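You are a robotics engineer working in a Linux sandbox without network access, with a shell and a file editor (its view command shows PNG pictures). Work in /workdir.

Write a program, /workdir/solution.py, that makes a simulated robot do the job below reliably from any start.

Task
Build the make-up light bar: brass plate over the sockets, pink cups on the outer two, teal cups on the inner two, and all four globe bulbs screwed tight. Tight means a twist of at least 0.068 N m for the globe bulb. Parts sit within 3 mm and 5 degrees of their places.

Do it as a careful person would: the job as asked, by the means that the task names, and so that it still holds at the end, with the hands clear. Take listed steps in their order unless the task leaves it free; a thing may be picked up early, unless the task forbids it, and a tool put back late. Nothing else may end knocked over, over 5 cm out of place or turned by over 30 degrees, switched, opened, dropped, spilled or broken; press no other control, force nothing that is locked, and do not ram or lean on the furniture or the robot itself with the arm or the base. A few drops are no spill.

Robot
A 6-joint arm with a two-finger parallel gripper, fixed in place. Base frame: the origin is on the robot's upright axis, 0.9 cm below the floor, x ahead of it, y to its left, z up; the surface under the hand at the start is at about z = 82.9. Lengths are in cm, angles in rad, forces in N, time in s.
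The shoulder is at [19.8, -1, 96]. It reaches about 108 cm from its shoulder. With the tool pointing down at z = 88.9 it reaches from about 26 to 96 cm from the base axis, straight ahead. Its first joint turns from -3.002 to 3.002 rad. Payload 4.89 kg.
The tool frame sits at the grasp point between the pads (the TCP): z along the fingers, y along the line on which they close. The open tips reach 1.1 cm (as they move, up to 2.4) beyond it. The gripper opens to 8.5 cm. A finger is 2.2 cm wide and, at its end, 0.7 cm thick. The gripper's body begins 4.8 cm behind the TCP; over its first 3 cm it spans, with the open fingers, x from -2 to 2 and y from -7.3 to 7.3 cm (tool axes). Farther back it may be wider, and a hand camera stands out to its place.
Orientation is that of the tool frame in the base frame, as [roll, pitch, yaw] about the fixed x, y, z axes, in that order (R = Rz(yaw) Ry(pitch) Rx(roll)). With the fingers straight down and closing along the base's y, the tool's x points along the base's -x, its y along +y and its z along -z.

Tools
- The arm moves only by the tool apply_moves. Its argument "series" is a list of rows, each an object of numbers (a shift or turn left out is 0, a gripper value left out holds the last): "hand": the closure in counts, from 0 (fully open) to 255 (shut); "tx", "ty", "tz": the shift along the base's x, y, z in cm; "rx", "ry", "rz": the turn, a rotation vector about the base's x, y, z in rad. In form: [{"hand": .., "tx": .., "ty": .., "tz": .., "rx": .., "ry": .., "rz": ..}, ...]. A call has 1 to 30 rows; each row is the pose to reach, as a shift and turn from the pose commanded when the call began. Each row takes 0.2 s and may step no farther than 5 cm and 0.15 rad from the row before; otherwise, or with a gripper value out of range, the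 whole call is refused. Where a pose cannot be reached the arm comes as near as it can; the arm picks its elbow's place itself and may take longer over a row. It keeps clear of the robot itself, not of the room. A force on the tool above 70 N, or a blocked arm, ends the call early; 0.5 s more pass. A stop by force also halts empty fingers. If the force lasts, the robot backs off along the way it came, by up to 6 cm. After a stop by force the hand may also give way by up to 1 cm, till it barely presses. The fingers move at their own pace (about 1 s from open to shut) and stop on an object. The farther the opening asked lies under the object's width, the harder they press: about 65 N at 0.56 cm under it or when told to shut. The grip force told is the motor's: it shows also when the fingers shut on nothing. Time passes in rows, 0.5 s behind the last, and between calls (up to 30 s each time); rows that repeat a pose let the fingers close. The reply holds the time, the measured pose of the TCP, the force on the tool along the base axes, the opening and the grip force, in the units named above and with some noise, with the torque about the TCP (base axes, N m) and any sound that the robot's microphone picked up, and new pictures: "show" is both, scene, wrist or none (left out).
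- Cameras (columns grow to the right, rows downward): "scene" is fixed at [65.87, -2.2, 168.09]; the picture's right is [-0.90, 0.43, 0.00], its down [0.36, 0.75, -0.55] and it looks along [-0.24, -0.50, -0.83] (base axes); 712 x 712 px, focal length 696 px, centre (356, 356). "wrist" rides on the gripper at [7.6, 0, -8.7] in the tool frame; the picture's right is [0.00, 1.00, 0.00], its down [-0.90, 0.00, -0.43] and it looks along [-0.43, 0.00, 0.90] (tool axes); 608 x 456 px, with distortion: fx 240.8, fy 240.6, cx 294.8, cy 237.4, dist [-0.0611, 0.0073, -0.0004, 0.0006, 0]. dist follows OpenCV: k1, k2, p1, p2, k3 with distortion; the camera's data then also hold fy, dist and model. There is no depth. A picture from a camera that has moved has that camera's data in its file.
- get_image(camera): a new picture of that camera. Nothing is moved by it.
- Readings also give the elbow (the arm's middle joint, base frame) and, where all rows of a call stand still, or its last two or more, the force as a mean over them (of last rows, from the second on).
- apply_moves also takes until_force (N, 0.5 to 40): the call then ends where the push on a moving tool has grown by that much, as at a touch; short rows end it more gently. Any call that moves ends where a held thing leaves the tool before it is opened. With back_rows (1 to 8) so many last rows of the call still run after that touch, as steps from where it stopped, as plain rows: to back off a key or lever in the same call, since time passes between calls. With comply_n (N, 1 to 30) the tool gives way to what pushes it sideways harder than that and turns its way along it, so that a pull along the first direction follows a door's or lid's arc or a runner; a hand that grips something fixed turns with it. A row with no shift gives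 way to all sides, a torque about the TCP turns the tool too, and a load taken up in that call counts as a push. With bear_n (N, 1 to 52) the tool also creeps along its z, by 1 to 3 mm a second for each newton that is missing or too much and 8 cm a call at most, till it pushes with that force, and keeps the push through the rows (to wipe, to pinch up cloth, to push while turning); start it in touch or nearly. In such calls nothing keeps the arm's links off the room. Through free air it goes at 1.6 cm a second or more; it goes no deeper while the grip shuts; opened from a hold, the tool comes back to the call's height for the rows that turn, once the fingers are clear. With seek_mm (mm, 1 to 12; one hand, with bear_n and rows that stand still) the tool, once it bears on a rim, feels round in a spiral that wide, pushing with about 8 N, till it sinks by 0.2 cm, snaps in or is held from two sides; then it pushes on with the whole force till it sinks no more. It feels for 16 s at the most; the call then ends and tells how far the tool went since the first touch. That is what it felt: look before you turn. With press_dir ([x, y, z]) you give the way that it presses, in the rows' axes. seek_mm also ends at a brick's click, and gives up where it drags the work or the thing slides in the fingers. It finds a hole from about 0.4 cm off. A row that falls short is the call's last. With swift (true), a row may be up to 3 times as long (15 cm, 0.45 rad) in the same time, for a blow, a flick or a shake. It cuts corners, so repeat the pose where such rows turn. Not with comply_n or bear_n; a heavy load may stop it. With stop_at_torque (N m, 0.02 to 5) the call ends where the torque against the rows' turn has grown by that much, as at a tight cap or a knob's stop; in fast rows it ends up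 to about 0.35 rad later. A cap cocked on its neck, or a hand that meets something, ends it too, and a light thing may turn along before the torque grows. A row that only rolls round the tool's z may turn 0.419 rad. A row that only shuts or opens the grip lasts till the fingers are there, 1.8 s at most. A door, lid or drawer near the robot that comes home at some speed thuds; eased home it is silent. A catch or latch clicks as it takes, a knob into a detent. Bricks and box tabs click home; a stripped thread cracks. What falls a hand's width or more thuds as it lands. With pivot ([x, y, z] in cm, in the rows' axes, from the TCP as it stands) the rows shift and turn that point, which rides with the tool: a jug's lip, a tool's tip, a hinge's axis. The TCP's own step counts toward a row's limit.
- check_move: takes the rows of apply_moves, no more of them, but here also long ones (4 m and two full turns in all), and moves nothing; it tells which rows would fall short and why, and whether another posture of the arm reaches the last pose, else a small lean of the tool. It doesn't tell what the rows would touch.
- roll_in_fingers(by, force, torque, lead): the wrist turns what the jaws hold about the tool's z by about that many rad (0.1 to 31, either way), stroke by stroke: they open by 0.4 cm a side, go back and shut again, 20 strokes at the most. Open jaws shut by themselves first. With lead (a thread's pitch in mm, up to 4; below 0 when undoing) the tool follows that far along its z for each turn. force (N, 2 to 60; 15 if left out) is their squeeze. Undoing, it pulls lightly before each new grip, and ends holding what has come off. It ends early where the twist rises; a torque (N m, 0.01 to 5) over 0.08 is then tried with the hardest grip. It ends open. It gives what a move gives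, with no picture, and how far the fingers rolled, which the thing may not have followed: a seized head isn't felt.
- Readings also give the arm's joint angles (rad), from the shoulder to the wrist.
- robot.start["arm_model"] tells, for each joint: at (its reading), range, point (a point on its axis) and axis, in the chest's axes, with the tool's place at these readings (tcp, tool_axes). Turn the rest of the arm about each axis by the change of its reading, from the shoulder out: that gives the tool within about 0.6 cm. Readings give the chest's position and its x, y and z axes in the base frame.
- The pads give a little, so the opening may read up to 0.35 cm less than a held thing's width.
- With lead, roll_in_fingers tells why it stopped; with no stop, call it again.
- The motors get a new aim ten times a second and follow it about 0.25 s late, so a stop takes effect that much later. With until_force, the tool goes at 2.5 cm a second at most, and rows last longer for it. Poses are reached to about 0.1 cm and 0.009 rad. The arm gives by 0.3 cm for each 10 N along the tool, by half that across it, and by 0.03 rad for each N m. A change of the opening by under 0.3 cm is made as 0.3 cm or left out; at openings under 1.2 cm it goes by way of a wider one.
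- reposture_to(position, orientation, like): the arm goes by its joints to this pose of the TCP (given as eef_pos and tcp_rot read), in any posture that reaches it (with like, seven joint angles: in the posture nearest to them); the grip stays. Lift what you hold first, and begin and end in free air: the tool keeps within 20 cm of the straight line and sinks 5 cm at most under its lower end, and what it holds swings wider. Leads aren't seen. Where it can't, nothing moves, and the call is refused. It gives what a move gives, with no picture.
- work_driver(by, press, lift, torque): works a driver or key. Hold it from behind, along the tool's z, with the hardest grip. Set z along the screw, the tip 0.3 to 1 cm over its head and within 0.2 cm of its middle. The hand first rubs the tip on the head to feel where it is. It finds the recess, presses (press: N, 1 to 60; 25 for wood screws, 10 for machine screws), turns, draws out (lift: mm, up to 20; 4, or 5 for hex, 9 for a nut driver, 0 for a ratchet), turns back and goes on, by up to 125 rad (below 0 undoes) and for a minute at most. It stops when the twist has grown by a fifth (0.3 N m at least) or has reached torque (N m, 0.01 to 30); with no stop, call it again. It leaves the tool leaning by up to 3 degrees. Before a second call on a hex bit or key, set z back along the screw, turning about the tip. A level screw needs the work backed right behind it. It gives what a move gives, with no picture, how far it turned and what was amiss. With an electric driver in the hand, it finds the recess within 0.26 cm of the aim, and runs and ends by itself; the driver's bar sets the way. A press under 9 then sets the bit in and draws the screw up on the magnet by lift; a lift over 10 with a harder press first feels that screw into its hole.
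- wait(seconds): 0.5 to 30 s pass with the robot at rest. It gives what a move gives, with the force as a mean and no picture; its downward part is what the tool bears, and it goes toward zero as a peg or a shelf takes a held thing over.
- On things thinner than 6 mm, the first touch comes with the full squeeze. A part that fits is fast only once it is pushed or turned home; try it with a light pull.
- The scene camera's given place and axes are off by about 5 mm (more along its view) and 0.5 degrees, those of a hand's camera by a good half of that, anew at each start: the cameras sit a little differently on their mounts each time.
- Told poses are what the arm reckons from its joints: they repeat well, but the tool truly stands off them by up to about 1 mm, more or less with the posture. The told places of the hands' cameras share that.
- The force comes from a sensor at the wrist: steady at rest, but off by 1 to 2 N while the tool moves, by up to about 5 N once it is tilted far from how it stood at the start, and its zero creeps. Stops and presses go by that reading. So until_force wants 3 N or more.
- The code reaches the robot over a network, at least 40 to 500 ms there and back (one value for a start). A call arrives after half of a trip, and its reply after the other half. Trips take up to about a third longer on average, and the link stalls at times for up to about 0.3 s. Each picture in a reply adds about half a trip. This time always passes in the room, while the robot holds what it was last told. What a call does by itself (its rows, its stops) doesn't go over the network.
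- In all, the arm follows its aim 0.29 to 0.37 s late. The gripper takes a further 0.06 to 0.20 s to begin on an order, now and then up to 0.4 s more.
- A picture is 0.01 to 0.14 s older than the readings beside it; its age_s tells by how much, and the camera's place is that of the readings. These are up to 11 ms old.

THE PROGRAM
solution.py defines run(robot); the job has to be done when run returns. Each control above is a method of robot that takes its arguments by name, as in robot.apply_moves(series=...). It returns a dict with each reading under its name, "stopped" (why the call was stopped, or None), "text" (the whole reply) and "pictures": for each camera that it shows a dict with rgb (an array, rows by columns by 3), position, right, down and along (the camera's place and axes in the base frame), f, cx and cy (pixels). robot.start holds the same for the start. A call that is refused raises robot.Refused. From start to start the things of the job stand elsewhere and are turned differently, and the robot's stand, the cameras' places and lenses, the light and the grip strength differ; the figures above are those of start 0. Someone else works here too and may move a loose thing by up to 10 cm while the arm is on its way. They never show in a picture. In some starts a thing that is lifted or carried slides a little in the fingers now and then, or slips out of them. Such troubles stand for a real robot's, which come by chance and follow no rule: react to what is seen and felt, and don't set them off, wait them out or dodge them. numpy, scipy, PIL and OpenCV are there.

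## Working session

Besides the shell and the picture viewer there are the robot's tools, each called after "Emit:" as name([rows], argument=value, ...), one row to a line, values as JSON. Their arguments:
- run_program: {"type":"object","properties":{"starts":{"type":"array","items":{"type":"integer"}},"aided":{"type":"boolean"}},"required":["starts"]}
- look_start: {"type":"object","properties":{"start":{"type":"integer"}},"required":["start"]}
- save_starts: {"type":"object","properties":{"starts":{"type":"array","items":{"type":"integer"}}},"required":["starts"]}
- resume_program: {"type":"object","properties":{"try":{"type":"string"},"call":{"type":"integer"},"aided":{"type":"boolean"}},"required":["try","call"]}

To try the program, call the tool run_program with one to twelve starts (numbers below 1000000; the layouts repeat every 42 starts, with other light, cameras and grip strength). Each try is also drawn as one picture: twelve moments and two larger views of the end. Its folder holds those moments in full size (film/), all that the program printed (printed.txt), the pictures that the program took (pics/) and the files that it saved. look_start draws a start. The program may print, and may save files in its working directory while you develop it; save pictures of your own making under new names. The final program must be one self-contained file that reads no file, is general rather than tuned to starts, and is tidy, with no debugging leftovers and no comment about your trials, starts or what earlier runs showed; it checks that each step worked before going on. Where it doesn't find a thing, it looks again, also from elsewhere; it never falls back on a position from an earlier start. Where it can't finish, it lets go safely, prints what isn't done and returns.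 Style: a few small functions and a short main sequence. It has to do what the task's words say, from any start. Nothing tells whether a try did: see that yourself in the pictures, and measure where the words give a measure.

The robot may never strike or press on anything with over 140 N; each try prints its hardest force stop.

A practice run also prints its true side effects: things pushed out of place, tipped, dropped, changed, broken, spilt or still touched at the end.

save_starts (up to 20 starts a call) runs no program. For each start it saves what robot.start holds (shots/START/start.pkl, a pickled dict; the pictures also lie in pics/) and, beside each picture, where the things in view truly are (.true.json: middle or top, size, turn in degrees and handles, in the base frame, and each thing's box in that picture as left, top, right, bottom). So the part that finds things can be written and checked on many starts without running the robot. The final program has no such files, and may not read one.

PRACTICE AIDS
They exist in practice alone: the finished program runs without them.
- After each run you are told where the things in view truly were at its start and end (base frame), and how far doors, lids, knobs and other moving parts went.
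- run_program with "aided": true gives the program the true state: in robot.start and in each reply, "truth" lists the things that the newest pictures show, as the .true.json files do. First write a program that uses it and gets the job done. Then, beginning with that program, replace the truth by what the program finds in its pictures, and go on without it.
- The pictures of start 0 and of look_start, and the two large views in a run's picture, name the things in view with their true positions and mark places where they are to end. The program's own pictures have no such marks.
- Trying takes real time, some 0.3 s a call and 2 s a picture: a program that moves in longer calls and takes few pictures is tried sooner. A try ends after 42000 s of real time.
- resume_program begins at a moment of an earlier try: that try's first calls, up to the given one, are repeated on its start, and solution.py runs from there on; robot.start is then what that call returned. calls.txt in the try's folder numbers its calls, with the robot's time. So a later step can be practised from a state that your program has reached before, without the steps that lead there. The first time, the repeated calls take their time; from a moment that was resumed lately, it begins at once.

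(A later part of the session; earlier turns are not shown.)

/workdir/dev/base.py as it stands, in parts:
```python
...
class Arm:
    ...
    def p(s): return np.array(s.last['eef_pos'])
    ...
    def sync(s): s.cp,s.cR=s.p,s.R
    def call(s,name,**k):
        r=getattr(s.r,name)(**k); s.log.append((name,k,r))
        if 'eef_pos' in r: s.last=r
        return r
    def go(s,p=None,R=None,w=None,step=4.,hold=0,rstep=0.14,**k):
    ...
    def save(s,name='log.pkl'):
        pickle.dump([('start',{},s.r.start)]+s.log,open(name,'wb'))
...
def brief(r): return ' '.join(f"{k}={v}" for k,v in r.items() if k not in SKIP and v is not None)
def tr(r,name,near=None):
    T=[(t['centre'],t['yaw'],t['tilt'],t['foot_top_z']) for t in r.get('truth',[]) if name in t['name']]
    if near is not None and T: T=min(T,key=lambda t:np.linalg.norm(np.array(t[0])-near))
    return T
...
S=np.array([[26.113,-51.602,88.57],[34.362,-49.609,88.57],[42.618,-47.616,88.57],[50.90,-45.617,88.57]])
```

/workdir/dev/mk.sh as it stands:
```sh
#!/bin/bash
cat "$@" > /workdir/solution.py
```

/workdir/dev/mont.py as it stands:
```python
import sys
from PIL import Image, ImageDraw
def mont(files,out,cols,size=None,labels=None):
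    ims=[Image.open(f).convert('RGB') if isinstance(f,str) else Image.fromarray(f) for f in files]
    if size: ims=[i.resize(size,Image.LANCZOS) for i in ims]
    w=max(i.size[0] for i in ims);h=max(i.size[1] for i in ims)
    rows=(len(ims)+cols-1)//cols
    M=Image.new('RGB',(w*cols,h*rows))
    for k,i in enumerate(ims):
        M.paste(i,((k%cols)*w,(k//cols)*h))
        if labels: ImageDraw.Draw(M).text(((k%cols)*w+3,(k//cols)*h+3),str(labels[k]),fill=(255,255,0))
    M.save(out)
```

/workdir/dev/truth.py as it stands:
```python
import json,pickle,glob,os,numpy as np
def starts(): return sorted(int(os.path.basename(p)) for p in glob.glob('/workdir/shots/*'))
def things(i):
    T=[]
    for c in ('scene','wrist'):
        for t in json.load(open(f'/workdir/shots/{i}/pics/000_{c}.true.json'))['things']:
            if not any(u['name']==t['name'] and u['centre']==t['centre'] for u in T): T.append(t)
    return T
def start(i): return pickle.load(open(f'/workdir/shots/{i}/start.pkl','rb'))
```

View /workdir/runs/009_start0/film.png

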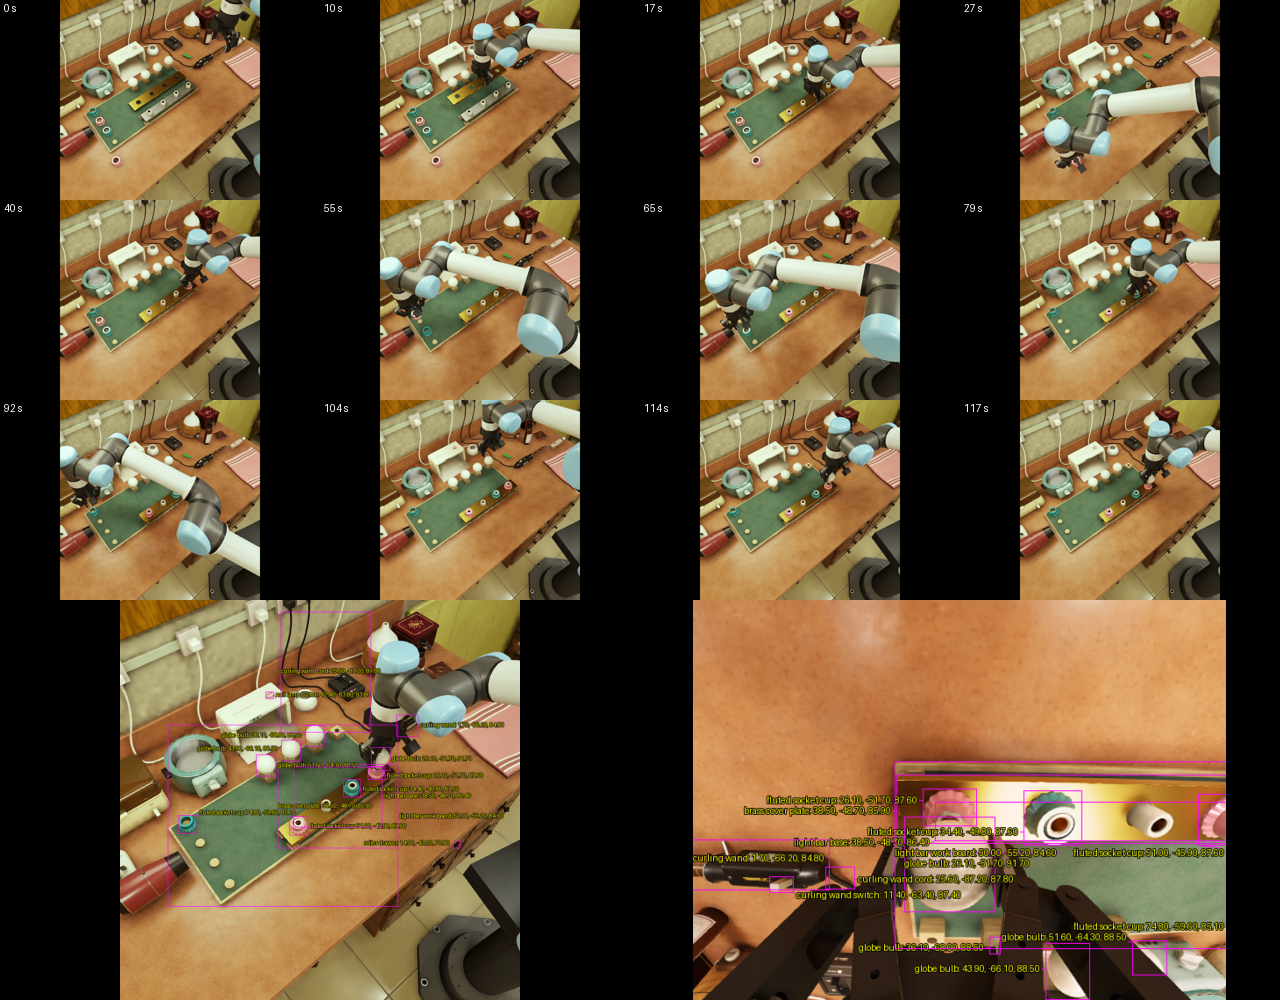

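```bash
cd /workdir/dev; python3 -c "
from mont import *
import pickle
L=pickle.load(open('../runs/009_start0/log.pkl','rb'))
P=lambda i,c='wrist':L[i][2]['pictures'][c]['rgb']
I=[2,4,6,7,13,15,18,38,47,50,52,53]
mont([P(i) for i in I],'m1.png',3,None,I)
for t in L[38][2]['truth']:print(t)
"; ls ../runs/009_start0/film
```

```text
{'name': 'brass cover plate', 'centre': [38.5, -48.7, 85.9], 'size': [34.0, 5.6, 1.5], 'yaw': -167.0, 'tilt': 0, 'foot_top_z': [85.1, 86.6]}
{'name': 'fluted socket cup', 'centre': [26.1, -51.7, 87.6], 'size': [4.3, 4.3, 2.0], 'yaw': -151.0, 'tilt': 0, 'foot_top_z': [86.6, 88.6]}
{'name': 'fluted socket cup', 'centre': [34.4, -49.8, 87.6], 'size': [4.3, 4.3, 2.0], 'yaw': -167.0, 'tilt': 0, 'foot_top_z': [86.6, 88.6]}
{'name': 'fluted socket cup', 'centre': [75.0, -59.5, 85.1], 'size': [4.3, 4.3, 2.0], 'yaw': -167.0, 'tilt': 0, 'foot_top_z': [84.1, 86.1]}
{'name': 'fluted socket cup', 'centre': [51.0, -45.8, 87.6], 'size': [4.3, 4.3, 2.0], 'yaw': -167.0, 'tilt': 0, 'foot_top_z': [86.6, 88.6]}
{'name': 'globe bulb', 'centre': [51.7, -64.3, 88.5], 'size': [5.0, 5.0, 7.9], 'yaw': -167.0, 'tilt': 0, 'foot_top_z': [84.5, 92.4]}
{'name': 'globe bulb', 'centre': [43.9, -66.1, 88.5], 'size': [5.0, 5.0, 7.9], 'yaw': -167.0, 'tilt': 0, 'foot_top_z': [84.5, 92.4]}
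{'name': 'globe bulb', 'centre': [36.1, -68.0, 88.5], 'size': [5.0, 5.0, 7.9], 'yaw': -167.0, 'tilt': 0, 'foot_top_z': [84.5, 92.4]}
{'name': 'globe bulb', 'centre': [28.3, -69.8, 88.5], 'size': [5.0, 5.0, 7.9], 'yaw': -167.0, 'tilt': 0, 'foot_top_z': [84.5, 92.4]}
{'name': 'roller heater switch', 'centre': [80.7, -65.4, 85.7], 'handles': [[80.6, -64.8, 85.5]], 'moves': 'turns', 'axis': [0.97, 0.23, 0.0], 'pivot': [80.9, -66.4, 86.2], 'now': -0.0, 'shut_open': [0.0, 50.0]}
{'name': 'wax heat dial', 'centre': [65.5, -66.2, 86.9], 'handles': [[65.3, -65.7, 86.9]], 'moves': 'turns', 'axis': [0.23, -0.97, 0.0], 'pivot': [65.7, -67.0, 86.9], 'now': 0.0, 'shut_open': [0.0, 140.0]}
{'name': 'wax warmer', 'centre': [67.5, -74.7, 86.7], 'size': [17.2, 15.8, 7.5], 'yaw': -167.0, 'tilt': 0, 'foot_top_z': [82.9, 90.4]}
{'name': 'hair dryer', 'centre': [86.7, -51.7, 86.5], 'size': [16.0, 16.3, 7.6], 'yaw': -167.0, 'tilt': 3, 'foot_top_z': [82.3, 90.7]}
{'name': 'hair dryer switch', 'centre': [90.3, -52.6, 87.7], 'handles': [[90.3, -52.4, 88.2]], 'moves': 'turns', 'axis': [0.97, 0.23, 0.0], 'pivot': [90.4, -53.0, 86.6], 'now': -0.0, 'shut_open': [0.0, 50.0]}
{'name': 'roller heater', 'centre': [89.6, -70.5, 86.4], 'size': [23.0, 12.0, 7.0], 'yaw': -167.0, 'tilt': 0, 'foot_top_z': [82.9, 89.9]}
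{'name': 'roller heater lid', 'centre': [89.6, -70.4, 93.1], 'handles': [[88.0, -63.8, 90.3]], 'moves': 'turns', 'axis': [0.97, 0.23, 0.0], 'pivot': [91.0, -76.3, 90.0], 'now': -0.0, 'shut_open': [0.0, 95.0]}
00_0s.png
01_10s.png
02_17s.png
03_27s.png
04_40s.png
05_55s.png
06_65s.png
07_79s.png
08_92s.png
09_104s.png
10_114s.png
11_117s.png
```

View /workdir/dev/m1.png

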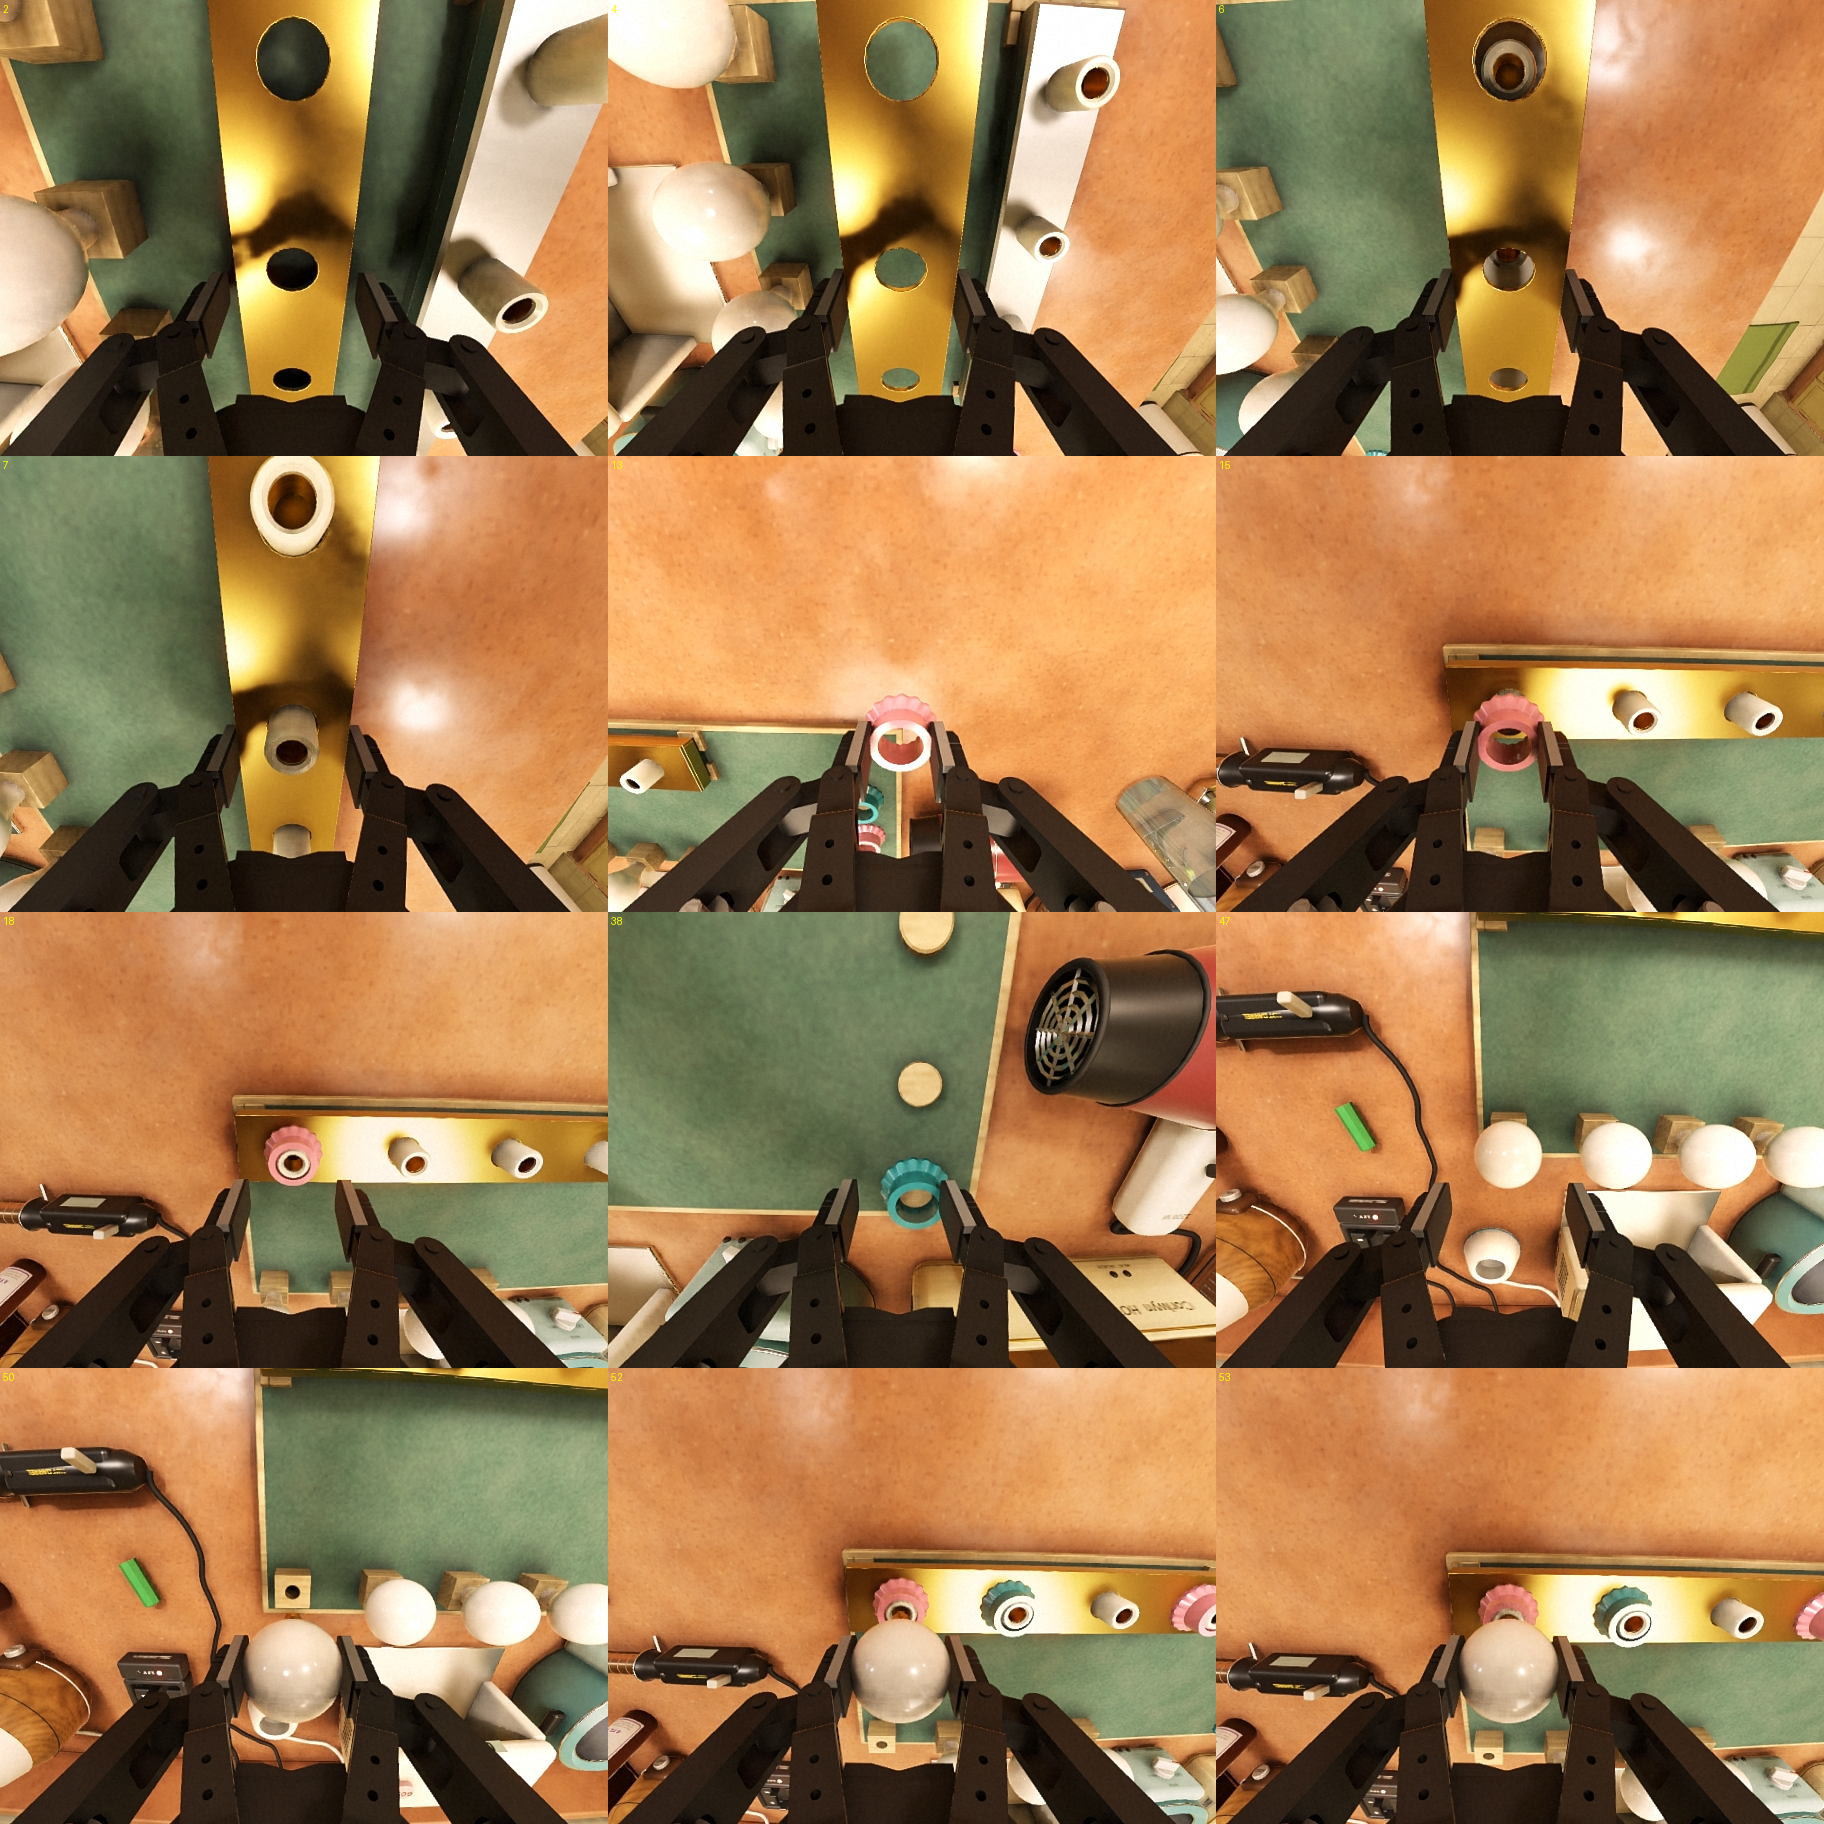

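```bash
cd /workdir/dev; python3 -c "
import pickle
L=pickle.load(open('../runs/009_start0/log.pkl','rb'))
for i in (37,38): print(L[i][1],L[i][2]['text'])
from truth import *
for i in starts()[:42]:
    T=things(i)
    r=lambda n:sorted(round(float(np.hypot(t['centre'][0]-6,t['centre'][1])),1) for t in T if n in t['name'])
    m=start(i)['arm_model']
    print(i,r('cup'),r('bulb'),r('brass'),m['point'][0],start(i)['chest position'])
"
```

```text
{'series': [{'tx': 3.6949983005431006, 'ty': -0.8760677645201007, 'tz': 0.0, 'rx': 0.00029648949355356806, 'ry': -0.0004512711669752869, 'rz': -0.00024599626680024754, 'hand': 111.16921269095182}, {'tx': 7.389996601086201, 'ty': -1.7521355290402014, 'tz': 0.0, 'rx': 0.0005929789871071361, 'ry': -0.0009025423339505738, 'rz': -0.0004919925336004951, 'hand': 111.16921269095182}, {'tx': 11.084994901629301, 'ty': -2.6282032935603024, 'tz': 0.0, 'rx': 0.0008894684806607042, 'ry': -0.0013538135009258606, 'rz': -0.0007379888004007427, 'hand': 111.16921269095182}, {'tx': 14.779993202172403, 'ty': -3.504271058080403, 'tz': 0.0, 'rx': 0.0011859579742142723, 'ry': -0.0018050846679011476, 'rz': -0.0009839850672009902, 'hand': 111.16921269095182}, {'tx': 18.474991502715504, 'ty': -4.380338822600503, 'tz': 0.0, 'rx': 0.0014824474677678403, 'ry': -0.0022563558348764347, 'rz': -0.0012299813340012377, 'hand': 111.16921269095182}, {'tx': 22.169989803258602, 'ty': -5.256406587120605, 'tz': 0.0, 'rx': 0.0017789369613214084, 'ry': -0.0027076270018517212, 'rz': -0.0014759776008014854, 'hand': 111.16921269095182}, {'tx': 25.864988103801704, 'ty': -6.132474351640706, 'tz': 0.0, 'rx': 0.0020754264548749767, 'ry': -0.003158898168827008, 'rz': -0.001721973867601733, 'hand': 111.16921269095182}, {'tx': 29.559986404344805, 'ty': -7.008542116160806, 'tz': 0.0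, 'rx': 0.0023719159484285445, 'ry': -0.003610169335802295, 'rz': -0.0019679701344019803, 'hand': 111.16921269095182}, {'tx': 33.2549847048879, 'ty': -7.884609880680906, 'tz': 0.0, 'rx': 0.002668405441982113, 'ry': -0.004061440502777582, 'rz': -0.002213966401202228, 'hand': 111.16921269095182}, {'tx': 36.94998300543101, 'ty': -8.760677645201007, 'tz': 0.0, 'rx': 0.0029648949355356806, 'ry': -0.0045127116697528695, 'rz': -0.0024599626680024754, 'hand': 111.16921269095182}, {'tx': 40.644981305974106, 'ty': -9.636745409721108, 'tz': 0.0, 'rx': 0.003261384429089249, 'ry': -0.004963982836728156, 'rz': -0.002705958934802723, 'hand': 111.16921269095182}]} clock: 85.3
eef_pos: [73.68, -58.89, 94.0]
tcp_rot: [3.138, 0.002, 1.81]
contact_force: [-0.8, -0.5, -0.4]
torque: [0.05, -0.11, 0.01]
width: 4.77
gripper_force: 0.0
joint angles: [-0.867, 1.262, 0.0, 0.07, 1.335, 1.567, 0.464]
elbow: [32.7, -30.42, 108.9]
out of reach, approached as far as the arm can: row 11 (row 11: joint 3 at its end (1 is at the shoulder); short by 1.4 cm and 0.0 rad)
joints allow a turn about the tool's z of: [2.443, -3.491]
chest position: [-0.01, 0.01, 96.01]
chest axes: [[1.0, 0.0001, 0.0], [-0.0001, 1.0, 0.0], [0.0, 0.0, 1.0]]
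{'series': [{'tx': 0.0, 'ty': 0.0, 'tz': -1.6750000000000007, 'rx': 0.0, 'ry': 0.0, 'rz': 0.0}, {'tx': 0.0, 'ty': 0.0, 'tz': -3.3500000000000014, 'rx': 0.0, 'ry': 0.0, 'rz': 0.0}, {'tx': 0.0, 'ty': 0.0, 'tz': -5.025000000000002, 'rx': 0.0, 'ry': 0.0, 'rz': 0.0}, {'tx': 0.0, 'ty': 0.0, 'tz': -6.700000000000003, 'rx': 0.0, 'ry': 0.0, 'rz': 0.0}], 'show': 'wrist'} clock: 86.9
eef_pos: [73.83, -58.77, 88.08]
tcp_rot: [3.124, 0.007, 1.814]
contact_force: [0.6, 4.7, 12.5]
torque: [0.06, -0.41, 0.1]
width: 4.83
gripper_force: 3.6
joint angles: [-0.867, 1.176, 0.0, 0.4, 1.59, 1.559, 0.463]
elbow: [31.9, -29.49, 112.3]
joints allow a turn about the tool's z of: [2.443, -3.491]
chest position: [-0.04, 0.04, 96.01]
chest axes: [[1.0, 0.0001, 0.0003], [-0.0001, 1.0, -0.0004], [-0.0003, 0.0004, 1.0]]
0 [73.9, 80.7, 85.8, 91.1] [73.3, 74.4, 76.2, 78.9] [67.1] [6.0, 0.0, 0.0] [-0.01, 0.01, 96.01]
1 [72.5, 79.9, 85.1, 90.5] [74.5, 75.1, 76.8, 79.1] [67.5] [6.0, 0.0, 0.0] [0.0, -0.01, 95.99]
2 [79.4, 85.2, 89.8, 94.6] [71.8, 73.9, 76.7, 80.3] [67.9] [6.0, 0.0, 0.0] [-0.0, 0.0, 95.99]
3 [76.9, 83.0, 87.9, 92.9] [72.3, 73.9, 76.3, 79.4] [67.3] [6.0, 0.0, 0.0] [0.01, -0.01, 96.0]
4 [78.2, 79.5, 84.8, 90.2] [74.1, 74.8, 76.3, 78.7] [67.2] [6.0, 0.0, 0.0] [-0.01, 0.01, 96.01]
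5 [81.5, 83.6, 86.7, 92.2] [75.6, 76.4, 78.1, 80.5] [68.9] [6.0, 0.0, 0.0] [0.01, -0.0, 96.01]
6 [72.6, 80.4, 85.2, 90.3] [70.3, 71.8, 74.0, 77.1] [65.0] [6.0, 0.0, 0.0] [0.01, 0.0, 96.0]
7 [76.4, 80.4, 85.6, 91.1] [75.3, 76.0, 77.5, 79.8] [68.2] [6.0, 0.0, 0.0] [0.01, 0.0, 95.98]
8 [76.9, 83.1, 88.2, 93.6] [76.2, 77.2, 79.1, 81.6] [69.9] [6.0, 0.0, 0.0] [-0.01, 0.01, 95.99]
9 [79.1, 84.1, 89.0, 94.0] [73.4, 75.0, 77.5, 80.6] [68.4] [6.0, 0.0, 0.0] [0.0, 0.01, 96.01]
10 [75.2, 81.8, 85.9, 90.3] [64.2, 66.8, 70.2, 74.4] [61.7] [6.0, 0.0, 0.0] [-0.01, 0.0, 96.0]
11 [75.0, 83.6, 88.7, 93.8] [74.6, 75.9, 78.1, 81.0] [69.0] [6.0, 0.0, 0.0] [-0.01, 0.01, 95.99]
12 [70.7, 74.9, 79.5, 84.3] [63.2, 64.7, 67.1, 70.3] [58.1] [6.0, 0.0, 0.0] [0.01, 0.0, 96.0]
13 [61.3, 62.0, 67.1, 73.0] [65.4, 65.8, 66.0, 67.6] [56.3] [6.0, 0.0, 0.0] [-0.0, -0.01, 96.0]
14 [73.4, 81.3, 86.0, 90.9] [69.4, 71.2, 73.7, 76.9] [64.7] [6.0, 0.0, 0.0] [0.01, 0.01, 96.0]
15 [65.7, 74.7, 79.3, 84.2] [63.3, 64.7, 67.1, 70.3] [58.0] [6.0, 0.0, 0.0] [-0.01, 0.0, 96.01]
16 [76.0, 76.5, 81.4, 87.1] [74.6, 74.6, 75.5, 77.2] [66.2] [6.0, 0.0, 0.0] [0.01, 0.01, 95.99]
17 [75.1, 80.9, 85.9, 91.1] [72.9, 74.0, 76.0, 78.7] [66.8] [6.0, 0.0, 0.0] [0.01, 0.01, 95.99]
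18 [74.6, 81.7, 86.1, 90.8] [66.6, 68.8, 72.0, 75.7] [63.2] [6.0, 0.0, 0.0] [0.02, -0.01, 96.0]
19 [86.8, 88.5, 93.1, 98.0] [75.3, 77.4, 80.3, 83.8] [71.4] [6.0, 0.0, 0.0] [0.0, 0.0, 96.01]
20 [85.4, 88.0, 89.9, 94.6] [70.4, 72.8, 75.9, 79.6] [67.2] [6.0, 0.0, 0.0] [0.01, 0.0, 96.01]
21 [84.3, 85.9, 89.9, 94.3] [66.2, 69.3, 73.2, 77.6] [64.8] [6.0, 0.0, 0.0] [0.01, -0.01, 96.02]
22 [76.3, 81.7, 86.5, 91.6] [71.3, 72.8, 75.1, 78.2] [66.1] [6.0, 0.0, 0.0] [-0.03, -0.01, 96.0]
23 [81.2, 81.4, 86.4, 91.6] [72.8, 74.0, 76.2, 78.9] [67.0] [6.0, 0.0, 0.0] [-0.0, 0.01, 95.99]
24 [78.4, 86.7, 91.3, 96.0] [72.3, 74.6, 77.6, 81.3] [68.8] [6.0, 0.0, 0.0] [-0.01, -0.0, 95.99]
25 [80.4, 81.4, 84.7, 89.3] [64.2, 66.5, 69.7, 73.7] [61.1] [6.0, 0.0, 0.0] [0.01, -0.0, 95.99]
26 [77.2, 80.7, 84.8, 89.3] [63.3, 65.8, 69.3, 73.3] [60.6] [6.0, 0.0, 0.0] [0.01, 0.02, 96.01]
27 [72.8, 81.1, 85.3, 89.6] [63.1, 65.8, 69.3, 73.5] [60.7] [6.0, 0.0, 0.0] [-0.0, 0.0, 96.0]
28 [59.9, 66.9, 72.4, 78.1] [67.8, 68.0, 68.6, 69.2] [58.8] [6.0, 0.0, 0.0] [0.02, -0.01, 96.0]
29 [83.4, 85.3, 87.9, 92.6] [69.4, 71.5, 74.4, 78.0] [65.5] [6.0, 0.0, 0.0] [-0.0, -0.0, 95.99]
30 [49.2, 52.5, 58.8, 65.1] [62.3, 63.6, 65.9, 68.9] [54.9] [6.0, 0.0, 0.0] [0.01, 0.01, 96.01]
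31 [73.2, 75.6, 80.3, 85.2] [64.8, 66.1, 68.4, 71.6] [59.3] [6.0, 0.0, 0.0] [0.01, -0.01, 96.0]
32 [66.1, 75.8, 80.5, 85.4] [64.7, 66.1, 68.5, 71.6] [59.5] [6.0, 0.0, 0.0] [0.02, 0.03, 96.0]
33 [71.0, 75.0, 79.4, 84.2] [62.2, 63.8, 66.4, 69.8] [57.4] [6.0, 0.0, 0.0] [0.01, 0.01, 96.01]
34 [77.0, 87.7, 92.4, 97.4] [75.4, 77.4, 80.1, 83.5] [71.2] [6.0, 0.0, 0.0] [0.0, -0.0, 96.0]
35 [69.4, 80.3, 84.8, 89.6] [67.4, 69.3, 71.9, 75.3] [63.1] [6.0, 0.0, 0.0] [-0.0, 0.01, 95.99]
36 [72.4, 75.7, 80.3, 85.1] [64.3, 65.7, 68.1, 71.3] [59.1] [6.0, 0.0, 0.0] [0.01, -0.01, 95.99]
37 [80.8, 84.5, 88.5, 92.9] [65.3, 68.3, 72.0, 76.4] [63.6] [6.0, 0.0, 0.0] [0.0, 0.02, 96.0]
38 [88.6, 88.9, 93.2, 98.0] [73.2, 75.7, 78.9, 82.8] [70.2] [6.0, 0.0, 0.0] [-0.0, 0.02, 96.0]
39 [72.8, 78.1, 83.1, 88.4] [70.8, 71.8, 73.5, 76.1] [64.4] [6.0, 0.0, 0.0] [0.0, -0.01, 95.99]
40 [69.7, 78.5, 83.4, 88.7] [71.0, 72.0, 73.8, 76.4] [64.7] [6.0, 0.0, 0.0] [-0.01, -0.01, 95.99]
41 [78.6, 88.8, 93.8, 98.8] [78.3, 80.0, 82.5, 85.7] [73.5] [6.0, 0.0, 0.0] [-0.01, 0.0, 95.98]
```

```bash
cd /workdir; cat > dev/e5.py <<'E'

def run(robot):
    a=Arm(robot)
    def say(t,r,n=None): print(len(a.log),t,brief(r),tr(r,n,a.p) if n else '')
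    for i in range(9):
        r=a.call('roll_in_fingers',by=3.14,force=15,lead=2.5,torque=.075)
        print(r['text']); print(tr(a.call('get_image',camera='wrist'),'bulb',a.p))
    a.sync()
    say('up',a.go(a.cp+6*Z,w=6.5,show='both'),'bulb')
    a.save()
E
dev/mk.sh dev/base.py dev/e5.py
```

```text
(no output)
```

Emit:
resume_program(try="009_start0", call=53, aided=true)

```text
start 0: the program ran to its end; ended at 281 s after 19 calls; force stops 0; side effects: none; picture: runs/010_start0/film.png
truly, at the start (base frame, cm): brass cover plate middle [40.6, -57.5, 84.9], turned -167.0 degrees; fluted socket cup middle [72.6, -32.1, 83.9], turned -151.0 degrees; fluted socket cup middle [71.9, -46.6, 85.1], turned -167.0 degrees; fluted socket cup middle [75.0, -59.5, 85.1], turned -167.0 degrees; fluted socket cup middle [73.4, -53.1, 85.1], turned -167.0 degrees; globe bulb middle [51.7, -64.3, 88.5], turned -167.0 degrees; globe bulb middle [43.9, -66.1, 88.5], turned -167.0 degrees; globe bulb middle [36.1, -68.0, 88.5], turned -167.0 degrees; globe bulb middle [28.3, -69.8, 88.5], turned -167.0 degrees; curling wand switch middle [11.4, -63.4, 87.4], turned to -0.0 degrees (shut 0.0, open 50.0); curling wand middle [1.7, -66.2, 84.8], turned -167.0 degrees; light bar base middle [38.5, -48.7, 86.4], turned -167.0 degrees; rechargeable cell middle [13.7, -73.7, 83.8], turned -147.0 degrees; lavender oil bottle pump middle [-4.0, -78.7, 98.6], slid to -0.0 (shut 0.0, open 1.4); roller drawer middle [14.0, -43.2, 70.8], slid to 0.0 (shut 0.0, open 24.0); lavender oil bottle middle [-3.9, -79.3, 89.6], turned -167.0 degrees
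truly, at the end (base frame, cm): brass cover plate middle [38.4, -48.7, 85.9], turned -167.0 degrees; fluted socket cup middle [26.0, -51.7, 87.6], turned -151.0 degrees; fluted socket cup middle [34.3, -49.8, 87.6], turned -167.0 degrees; fluted socket cup middle [74.8, -59.6, 85.1], turned -166.0 degrees; fluted socket cup middle [50.9, -45.9, 87.6], turned -167.0 degrees; globe bulb middle [51.6, -64.3, 88.5], turned -167.0 degrees; globe bulb middle [43.9, -66.1, 88.5], turned -167.0 degrees; globe bulb middle [36.1, -68.0, 88.5], turned -167.0 degrees; globe bulb middle [26.0, -51.6, 90.9], turned -167.0 degrees; light bar base middle [38.4, -48.7, 86.4], turned -167.0 degrees; curling wand switch middle [11.4, -63.4, 87.4], turned to -0.0 degrees (shut 0.0, open 50.0); curling wand middle [1.7, -66.2, 84.8], turned -167.0 degrees; light bar work board middle [50.0, -55.2, 84.6], turned -167.0 degrees; rechargeable cell middle [13.7, -73.7, 83.8], turned -147.0 degrees; roller drawer middle [14.0, -43.2, 70.8], slid to 0.0 (shut 0.0, open 24.0); nail lamp button middle [42.4, -83.8, 93.8], slid to -0.0 (shut 0.0, open 0.3)
truly, parts that move: curling wand switch turns from 0 (shut) to 50 (open) degrees: -0 at the start, -0 to -0 on the way, -0 at the end; lavender oil bottle pump slides from 0 (shut) to 14 (open) mm: -0 at the start, -0 to -0 on the way, -0 at the end; roller drawer slides from 0 (shut) to 240 (open) mm: 0 at the start, 0 to 0 on the way, 0 at the end; nail lamp button slides from 0 (shut) to 3 (open) mm: -0 at the start, -0 to -0 on the way, -0 at the end; wax heat dial turns from 0 (shut) to 140 (open) degrees: 0 at the start, 0 to 0 on the way, 0 at the end; wide middle drawer slides from 0 (shut) to 240 (open) mm: 0 at the start, 0 to 0 on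 the way, 0 at the end; hair dryer switch turns from 0 (shut) to 50 (open) degrees: -0 at the start, -0 to -0 on the way, -0 at the end; roller heater switch turns from 0 (shut) to 50 (open) degrees: -0 at the start, -0 to -0 on the way, -0 at the end
1]
chest axes: [[1.0, 0.0, 0.0], [0.0, 1.0, 0.0], [0.0, 0.0, 1.0]]
fingers rolled: 3.142
strokes: 3
([26.0, -51.7, 91.0], 7.0, 0, [87.1, 95.0])
clock: 237.8
eef_pos: [25.96, -51.67, 94.08]
tcp_rot: [-3.126, -0.028, -0.166]
contact_force: [0.2, 0.2, -0.2]
mean force: [0.11, 0.29, -0.36]
torque: [-0.02, 0.03, 0.0]
width: 7.2
gripper_force: 0.0
joint angles: [-1.461, 0.225, 0.0, 1.854, 2.072, 1.539, 1.847]
elbow: [7.69, -9.41, 137.41]
chest position: [-0.01, 0.01, 96.01]
chest axes: [[1.0, 0.0, 0.0], [0.0, 1.0, 0.0], [0.0, 0.0, 1.0]]
fingers rolled: 1.937
strokes: 3
stopped: the twist at the wrist rose to the torque asked for
([26.0, -51.7, 90.9], -167.0, 0, [87.0, 94.9])
clock: 251.4
eef_pos: [25.98, -51.58, 94.16]
tcp_rot: [-3.124, -0.028, -0.15]
contact_force: [-0.1, 0.0, -0.3]
mean force: [-0.07, 0.09, -0.49]
torque: [-0.01, -0.01, 0.01]
width: 7.28
gripper_force: 0.1
joint angles: [-1.461, 0.223, 0.0, 1.854, 2.066, 1.539, 1.831]
elbow: [7.7, -9.31, 137.41]
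chest position: [-0.01, 0.01, 96.01]
chest axes: [[1.0, 0.0, 0.0], [0.0, 1.0, 0.0], [0.0, 0.0, 1.0]]
fingers rolled: 0.0
strokes: 2
stopped: the twist at the wrist rose to the torque asked for
([26.0, -51.6, 90.9], -167.0, 0, [87.0, 94.9])
clock: 264.9
eef_pos: [25.95, -51.6, 94.19]
tcp_rot: [-3.124, -0.028, -0.134]
contact_force: [0.1, 0.1, -0.6]
mean force: [-0.03, 0.16, -0.58]
torque: [-0.03, 0.01, -0.01]
width: 7.33
gripper_force: 0.1
joint angles: [-1.461, 0.223, 0.0, 1.852, 2.065, 1.539, 1.815]
elbow: [7.7, -9.31, 137.41]
chest position: [-0.01, 0.01, 96.01]
chest axes: [[1.0, 0.0, 0.0], [0.0, 1.0, 0.0], [0.0, 0.0, 1.0]]
fingers rolled: 0.0
strokes: 2
stopped: the twist at the wrist rose to the torque asked for
([26.0, -51.6, 90.9], -167.0, 0, [87.0, 94.9])
clock: 279.1
eef_pos: [25.94, -51.59, 94.26]
tcp_rot: [-3.124, -0.028, -0.12]
contact_force: [-0.1, 0.2, -0.7]
mean force: [-0.12, 0.13, -0.69]
torque: [-0.04, -0.02, -0.01]
width: 7.28
gripper_force: 0.0
joint angles: [-1.461, 0.223, 0.0, 1.852, 2.063, 1.539, 1.801]
elbow: [7.7, -9.2, 137.5]
chest position: [-0.01, 0.01, 96.01]
chest axes: [[1.0, 0.0, 0.0], [0.0, 1.0, 0.0], [0.0, 0.0, 1.0]]
fingers rolled: 0.0
strokes: 2
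stopped: the twist at the wrist rose to the torque asked for
([26.0, -51.6, 90.9], -167.0, 0, [87.0, 94.9])
19 up clock=280.5 eef_pos=[25.95, -51.57, 100.32] tcp_rot=[-3.126, -0.028, -0.12] contact_force=[-0.2, 0.2, -0.8] torque=[-0.04, -0.02, -0.02] width=6.53 gripper_force=0.0 ([26.0, -51.6, 90.9], -167.0, 0, [87.0, 94.9])
```

```bash
cd /workdir; cat $(ls -d runs/* | tail -1)/printed.txt | grep -v -e chest -e elbow -e joint
```

```text
clock: 135.9
eef_pos: [26.07, -51.59, 93.57]
tcp_rot: [3.129, -0.005, 1.81]
contact_force: [0.1, -0.3, 0.0]
mean force: [0.07, -0.39, 0.17]
torque: [0.03, 0.0, -0.01]
width: 7.04
gripper_force: 0.1
fingers rolled: 3.142
strokes: 3
([26.1, -51.7, 91.6], 13.0, 0, [87.6, 95.5])
clock: 155.9
eef_pos: [26.06, -51.63, 93.57]
tcp_rot: [3.114, 0.0, 1.812]
contact_force: [-0.2, -0.1, -0.4]
mean force: [-0.21, -0.11, -0.45]
torque: [0.0, -0.02, -0.01]
width: 7.04
gripper_force: 0.0
fingers rolled: 3.142
strokes: 3
([26.1, -51.7, 91.4], -167.0, 0, [87.5, 95.4])
clock: 176.4
eef_pos: [26.09, -51.78, 93.74]
tcp_rot: [3.119, -0.001, 1.806]
contact_force: [-1.0, 0.5, -0.4]
mean force: [-0.98, 0.2, -0.4]
torque: [-0.07, -0.13, -0.01]
width: 7.04
gripper_force: 0.1
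fingers rolled: 3.142
strokes: 3
([26.0, -51.7, 91.3], 13.0, 0, [87.4, 95.3])
clock: 197.0
eef_pos: [26.08, -51.83, 93.86]
tcp_rot: [3.115, 0.0, 1.803]
contact_force: [-0.2, -0.1, -0.2]
mean force: [-0.2, -0.08, -0.4]
torque: [0.02, -0.02, 0.0]
width: 7.07
gripper_force: 0.0
fingers rolled: 3.142
strokes: 3
([26.0, -51.7, 91.2], -171.0, 0, [87.2, 95.1])
clock: 217.9
eef_pos: [26.06, -51.83, 93.96]
tcp_rot: [3.112, 0.0, 1.808]
contact_force: [-0.1, 0.1, -0.3]
mean force: [-0.31, 0.17, -0.59]
torque: [-0.02, 0.0, 0.0]
width: 7.15
gripper_force: 0.0
fingers rolled: 3.142
strokes: 3
([26.0, -51.7, 91.0], 7.0, 0, [87.1, 95.0])
clock: 237.8
eef_pos: [25.96, -51.67, 94.08]
tcp_rot: [-3.126, -0.028, -0.166]
contact_force: [0.2, 0.2, -0.2]
mean force: [0.11, 0.29, -0.36]
torque: [-0.02, 0.03, 0.0]
width: 7.2
gripper_force: 0.0
fingers rolled: 1.937
strokes: 3
stopped: the twist at the wrist rose to the torque asked for
([26.0, -51.7, 90.9], -167.0, 0, [87.0, 94.9])
clock: 251.4
eef_pos: [25.98, -51.58, 94.16]
tcp_rot: [-3.124, -0.028, -0.15]
contact_force: [-0.1, 0.0, -0.3]
mean force: [-0.07, 0.09, -0.49]
torque: [-0.01, -0.01, 0.01]
width: 7.28
gripper_force: 0.1
fingers rolled: 0.0
strokes: 2
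stopped: the twist at the wrist rose to the torque asked for
([26.0, -51.6, 90.9], -167.0, 0, [87.0, 94.9])
clock: 264.9
eef_pos: [25.95, -51.6, 94.19]
tcp_rot: [-3.124, -0.028, -0.134]
contact_force: [0.1, 0.1, -0.6]
mean force: [-0.03, 0.16, -0.58]
torque: [-0.03, 0.01, -0.01]
width: 7.33
gripper_force: 0.1
fingers rolled: 0.0
strokes: 2
stopped: the twist at the wrist rose to the torque asked for
([26.0, -51.6, 90.9], -167.0, 0, [87.0, 94.9])
clock: 279.1
eef_pos: [25.94, -51.59, 94.26]
tcp_rot: [-3.124, -0.028, -0.12]
contact_force: [-0.1, 0.2, -0.7]
mean force: [-0.12, 0.13, -0.69]
torque: [-0.04, -0.02, -0.01]
width: 7.28
gripper_force: 0.0
fingers rolled: 0.0
strokes: 2
stopped: the twist at the wrist rose to the torque asked for
([26.0, -51.6, 90.9], -167.0, 0, [87.0, 94.9])
19 up clock=280.5 eef_pos=[25.95, -51.57, 100.32] tcp_rot=[-3.126, -0.028, -0.12] contact_force=[-0.2, 0.2, -0.8] torque=[-0.04, -0.02, -0.02] width=6.53 gripper_force=0.0 ([26.0, -51.6, 90.9], -167.0, 0, [87.0, 94.9])
```

```bash
cd /workdir; cat > dev/e6.py <<'E'

def run(robot):
    a=Arm(robot)
    def say(t,r,n=None): print(len(a.log),t,brief(r),tr(r,n,a.p) if n else '')
    p0=np.array([*S[0,:2],a.p[2]]); yaw=ang+np.pi/2
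    def turn(by,n,dz=0,**k):
        nonlocal yaw
        d=np.array([p0[0],p0[1],a.cp[2]+dz])-a.cp
        rows=[dict(tx=d[0]*(i+1)/n,ty=d[1]*(i+1)/n,tz=d[2]*(i+1)/n,rz=-by*(i+1)/n) for i in range(n)]
        r=a.call('apply_moves',series=rows,**k)
        a.cp=a.cp+d; a.cR=Rot.from_rotvec([0,0,-by]).as_matrix()@a.cR
        if r['stopped']: a.sync()
        return r
    for s in range(7):
        for j in range(2):
            say('turn',turn(1.25,9,-.254*1.25/6.283,stop_at_torque=.05,show='wrist'),'bulb')
        a.go(w=6,hold=2); turn(-2.5,17); say('regrip',a.go(w=4.7,hold=2))
    for j in range(3):
        say('turn',turn(.35,3,-.254*.35/6.283,show='wrist'),'bulb')
    for j in range(16):
        say('fine',turn(.04,1,0,show='none')); say('   w',a.call('wait',seconds=.5))
    a.go(w=6,hold=2)
    say('up',a.go(a.cp+6*Z,w=6.5,show='both'),'bulb')
    a.save()
E
dev/mk.sh dev/base.py dev/e6.py
```

```text
(no output)
```

Emit:
resume_program(try="009_start0", call=53, aided=true)

```text
start 0: the program ran to its end; ended at 254 s after 72 calls; force stops 0; side effects: none; picture: runs/011_start0/film.png
truly, at the start (base frame, cm): brass cover plate middle [40.6, -57.5, 84.9], turned -167.0 degrees; fluted socket cup middle [72.6, -32.1, 83.9], turned -151.0 degrees; fluted socket cup middle [71.9, -46.6, 85.1], turned -167.0 degrees; fluted socket cup middle [75.0, -59.5, 85.1], turned -167.0 degrees; fluted socket cup middle [73.4, -53.1, 85.1], turned -167.0 degrees; globe bulb middle [51.7, -64.3, 88.5], turned -167.0 degrees; globe bulb middle [43.9, -66.1, 88.5], turned -167.0 degrees; globe bulb middle [36.1, -68.0, 88.5], turned -167.0 degrees; globe bulb middle [28.3, -69.8, 88.5], turned -167.0 degrees; curling wand switch middle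 [11.4, -63.4, 87.4], turned to -0.0 degrees (shut 0.0, open 50.0); curling wand middle [1.7, -66.2, 84.8], turned -167.0 degrees; light bar base middle [38.5, -48.7, 86.4], turned -167.0 degrees; rechargeable cell middle [13.7, -73.7, 83.8], turned -147.0 degrees; lavender oil bottle pump middle [-4.0, -78.7, 98.6], slid to -0.0 (shut 0.0, open 1.4); roller drawer middle [14.0, -43.2, 70.8], slid to 0.0 (shut 0.0, open 24.0); lavender oil bottle middle [-3.9, -79.3, 89.6], turned -167.0 degrees
truly, at the end (base frame, cm): brass cover plate middle [38.5, -48.7, 85.9], turned -167.0 degrees; fluted socket cup middle [26.2, -51.7, 87.6], turned -151.0 degrees; fluted socket cup middle [34.4, -49.8, 87.6], turned -167.0 degrees; fluted socket cup middle [74.8, -59.6, 85.1], turned -166.0 degrees; fluted socket cup middle [51.1, -45.9, 87.6], turned -167.0 degrees; globe bulb middle [51.7, -64.3, 88.5], turned -167.0 degrees; globe bulb middle [43.9, -66.1, 88.5], turned -167.0 degrees; globe bulb middle [36.1, -68.0, 88.5], turned -167.0 degrees; globe bulb middle [26.2, -51.6, 90.9], turned -167.0 degrees; light bar base middle [38.6, -48.7, 86.4], turned -167.0 degrees; curling wand middle [1.7, -66.2, 84.8], turned -167.0 degrees; light bar work board middle [50.0, -55.2, 84.6], turned -167.0 degrees; rechargeable cell middle [13.7, -73.7, 83.8], turned -147.0 degrees; roller drawer middle [14.0, -43.2, 70.8], slid to 0.0 (shut 0.0, open 24.0); nail lamp button middle [42.4, -83.8, 93.8], slid to -0.0 (shut 0.0, open 0.3); curling wand cord middle [25.6, -87.2, 87.8]
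truly, parts that move: curling wand switch turns from 0 (shut) to 50 (open) degrees: -0 at the start, -0 to -0 on the way, -0 at the end; lavender oil bottle pump slides from 0 (shut) to 14 (open) mm: -0 at the start, -0 to -0 on the way, -0 at the end; roller drawer slides from 0 (shut) to 240 (open) mm: 0 at the start, 0 to 0 on the way, 0 at the end; nail lamp button slides from 0 (shut) to 3 (open) mm: -0 at the start, -0 to -0 on the way, -0 at the end; sprung minus contact slides from 0 (shut) to 4 (open) mm: -0 at the start, -0 to -0 on the way, -0 at the end
.24, -0.52] torque=[0.05, 0.02, 0.93] width=4.96 gripper_force=15.8 
59 fine clock=239.5 eef_pos=[26.02, -51.61, 92.86] tcp_rot=[3.138, 0.002, 0.353] contact_force=[-3.6, 1.7, -0.9] torque=[-0.11, 0.04, 0.94] width=4.96 gripper_force=16.4 
60    w clock=240.6 eef_pos=[26.03, -51.6, 92.85] tcp_rot=[3.138, 0.002, 0.351] contact_force=[-3.9, 2.0, 0.0] mean force=[-3.74, 1.84, -0.25] torque=[-0.07, 0.01, 0.91] width=4.96 gripper_force=15.8 
61 fine clock=241.6 eef_pos=[26.01, -51.6, 92.85] tcp_rot=[3.14, 0.003, 0.309] contact_force=[-4.2, 2.3, -0.8] torque=[-0.09, 0.04, 0.95] width=4.96 gripper_force=16.0 
62    w clock=242.7 eef_pos=[26.01, -51.6, 92.85] tcp_rot=[3.14, 0.003, 0.307] contact_force=[-4.2, 1.9, -0.4] mean force=[-4.09, 2.06, -0.55] torque=[-0.04, 0.03, 0.94] width=4.96 gripper_force=16.1 
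63 fine clock=243.7 eef_pos=[26.0, -51.6, 92.87] tcp_rot=[3.138, 0.0, 0.267] contact_force=[-3.5, 1.5, -0.3] torque=[-0.03, 0.09, 0.95] width=4.96 gripper_force=16.4 
64    w clock=244.8 eef_pos=[26.0, -51.6, 92.87] tcp_rot=[3.138, 0.002, 0.265] contact_force=[-3.4, 1.7, -0.3] mean force=[-3.55, 1.79, -0.36] torque=[0.0, 0.07, 0.82] width=4.96 gripper_force=16.1 
65 fine clock=245.8 eef_pos=[26.0, -51.6, 92.87] tcp_rot=[3.138, 0.002, 0.234] contact_force=[-3.6, 1.6, 0.3] torque=[0.03, 0.07, 0.95] width=4.96 gripper_force=15.8 
66    w clock=246.9 eef_pos=[26.0, -51.6, 92.87] tcp_rot=[3.138, 0.002, 0.234] contact_force=[-3.7, 1.7, -0.1] mean force=[-3.79, 1.81, -0.14] torque=[0.04, 0.05, 0.94] width=4.96 gripper_force=16.1 
67 fine clock=247.9 eef_pos=[26.05, -51.62, 92.88] tcp_rot=[-3.142, 0.005, 0.19] contact_force=[-4.6, 2.4, -0.2] torque=[0.06, 0.06, 0.96] width=4.96 gripper_force=15.6 
68    w clock=249.0 eef_pos=[26.05, -51.62, 92.88] tcp_rot=[-3.142, 0.005, 0.19] contact_force=[-4.6, 2.6, -0.2] mean force=[-4.92, 2.53, -0.17] torque=[0.03, 0.06, 0.95] width=4.96 gripper_force=16.1 
69 fine clock=250.0 eef_pos=[26.08, -51.62, 92.86] tcp_rot=[3.139, 0.002, 0.15] contact_force=[-3.1, 1.5, -0.3] torque=[0.01, 0.03, 0.94] width=4.96 gripper_force=15.5 
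70    w clock=251.1 eef_pos=[26.08, -51.61, 92.86] tcp_rot=[3.139, 0.002, 0.148] contact_force=[-2.9, 1.5, -0.4] mean force=[-2.98, 1.67, -0.38] torque=[0.01, 0.05, 0.92] width=4.96 gripper_force=16.1 
72 up clock=254.1 eef_pos=[26.15, -51.6, 98.83] tcp_rot=[3.14, 0.002, 0.122] contact_force=[0.0, 0.1, -0.3] torque=[-0.02, -0.01, -0.02] width=6.53 gripper_force=0.1 ([26.2, -51.6, 90.9], -167.0, 0, [87.0, 94.9])
```

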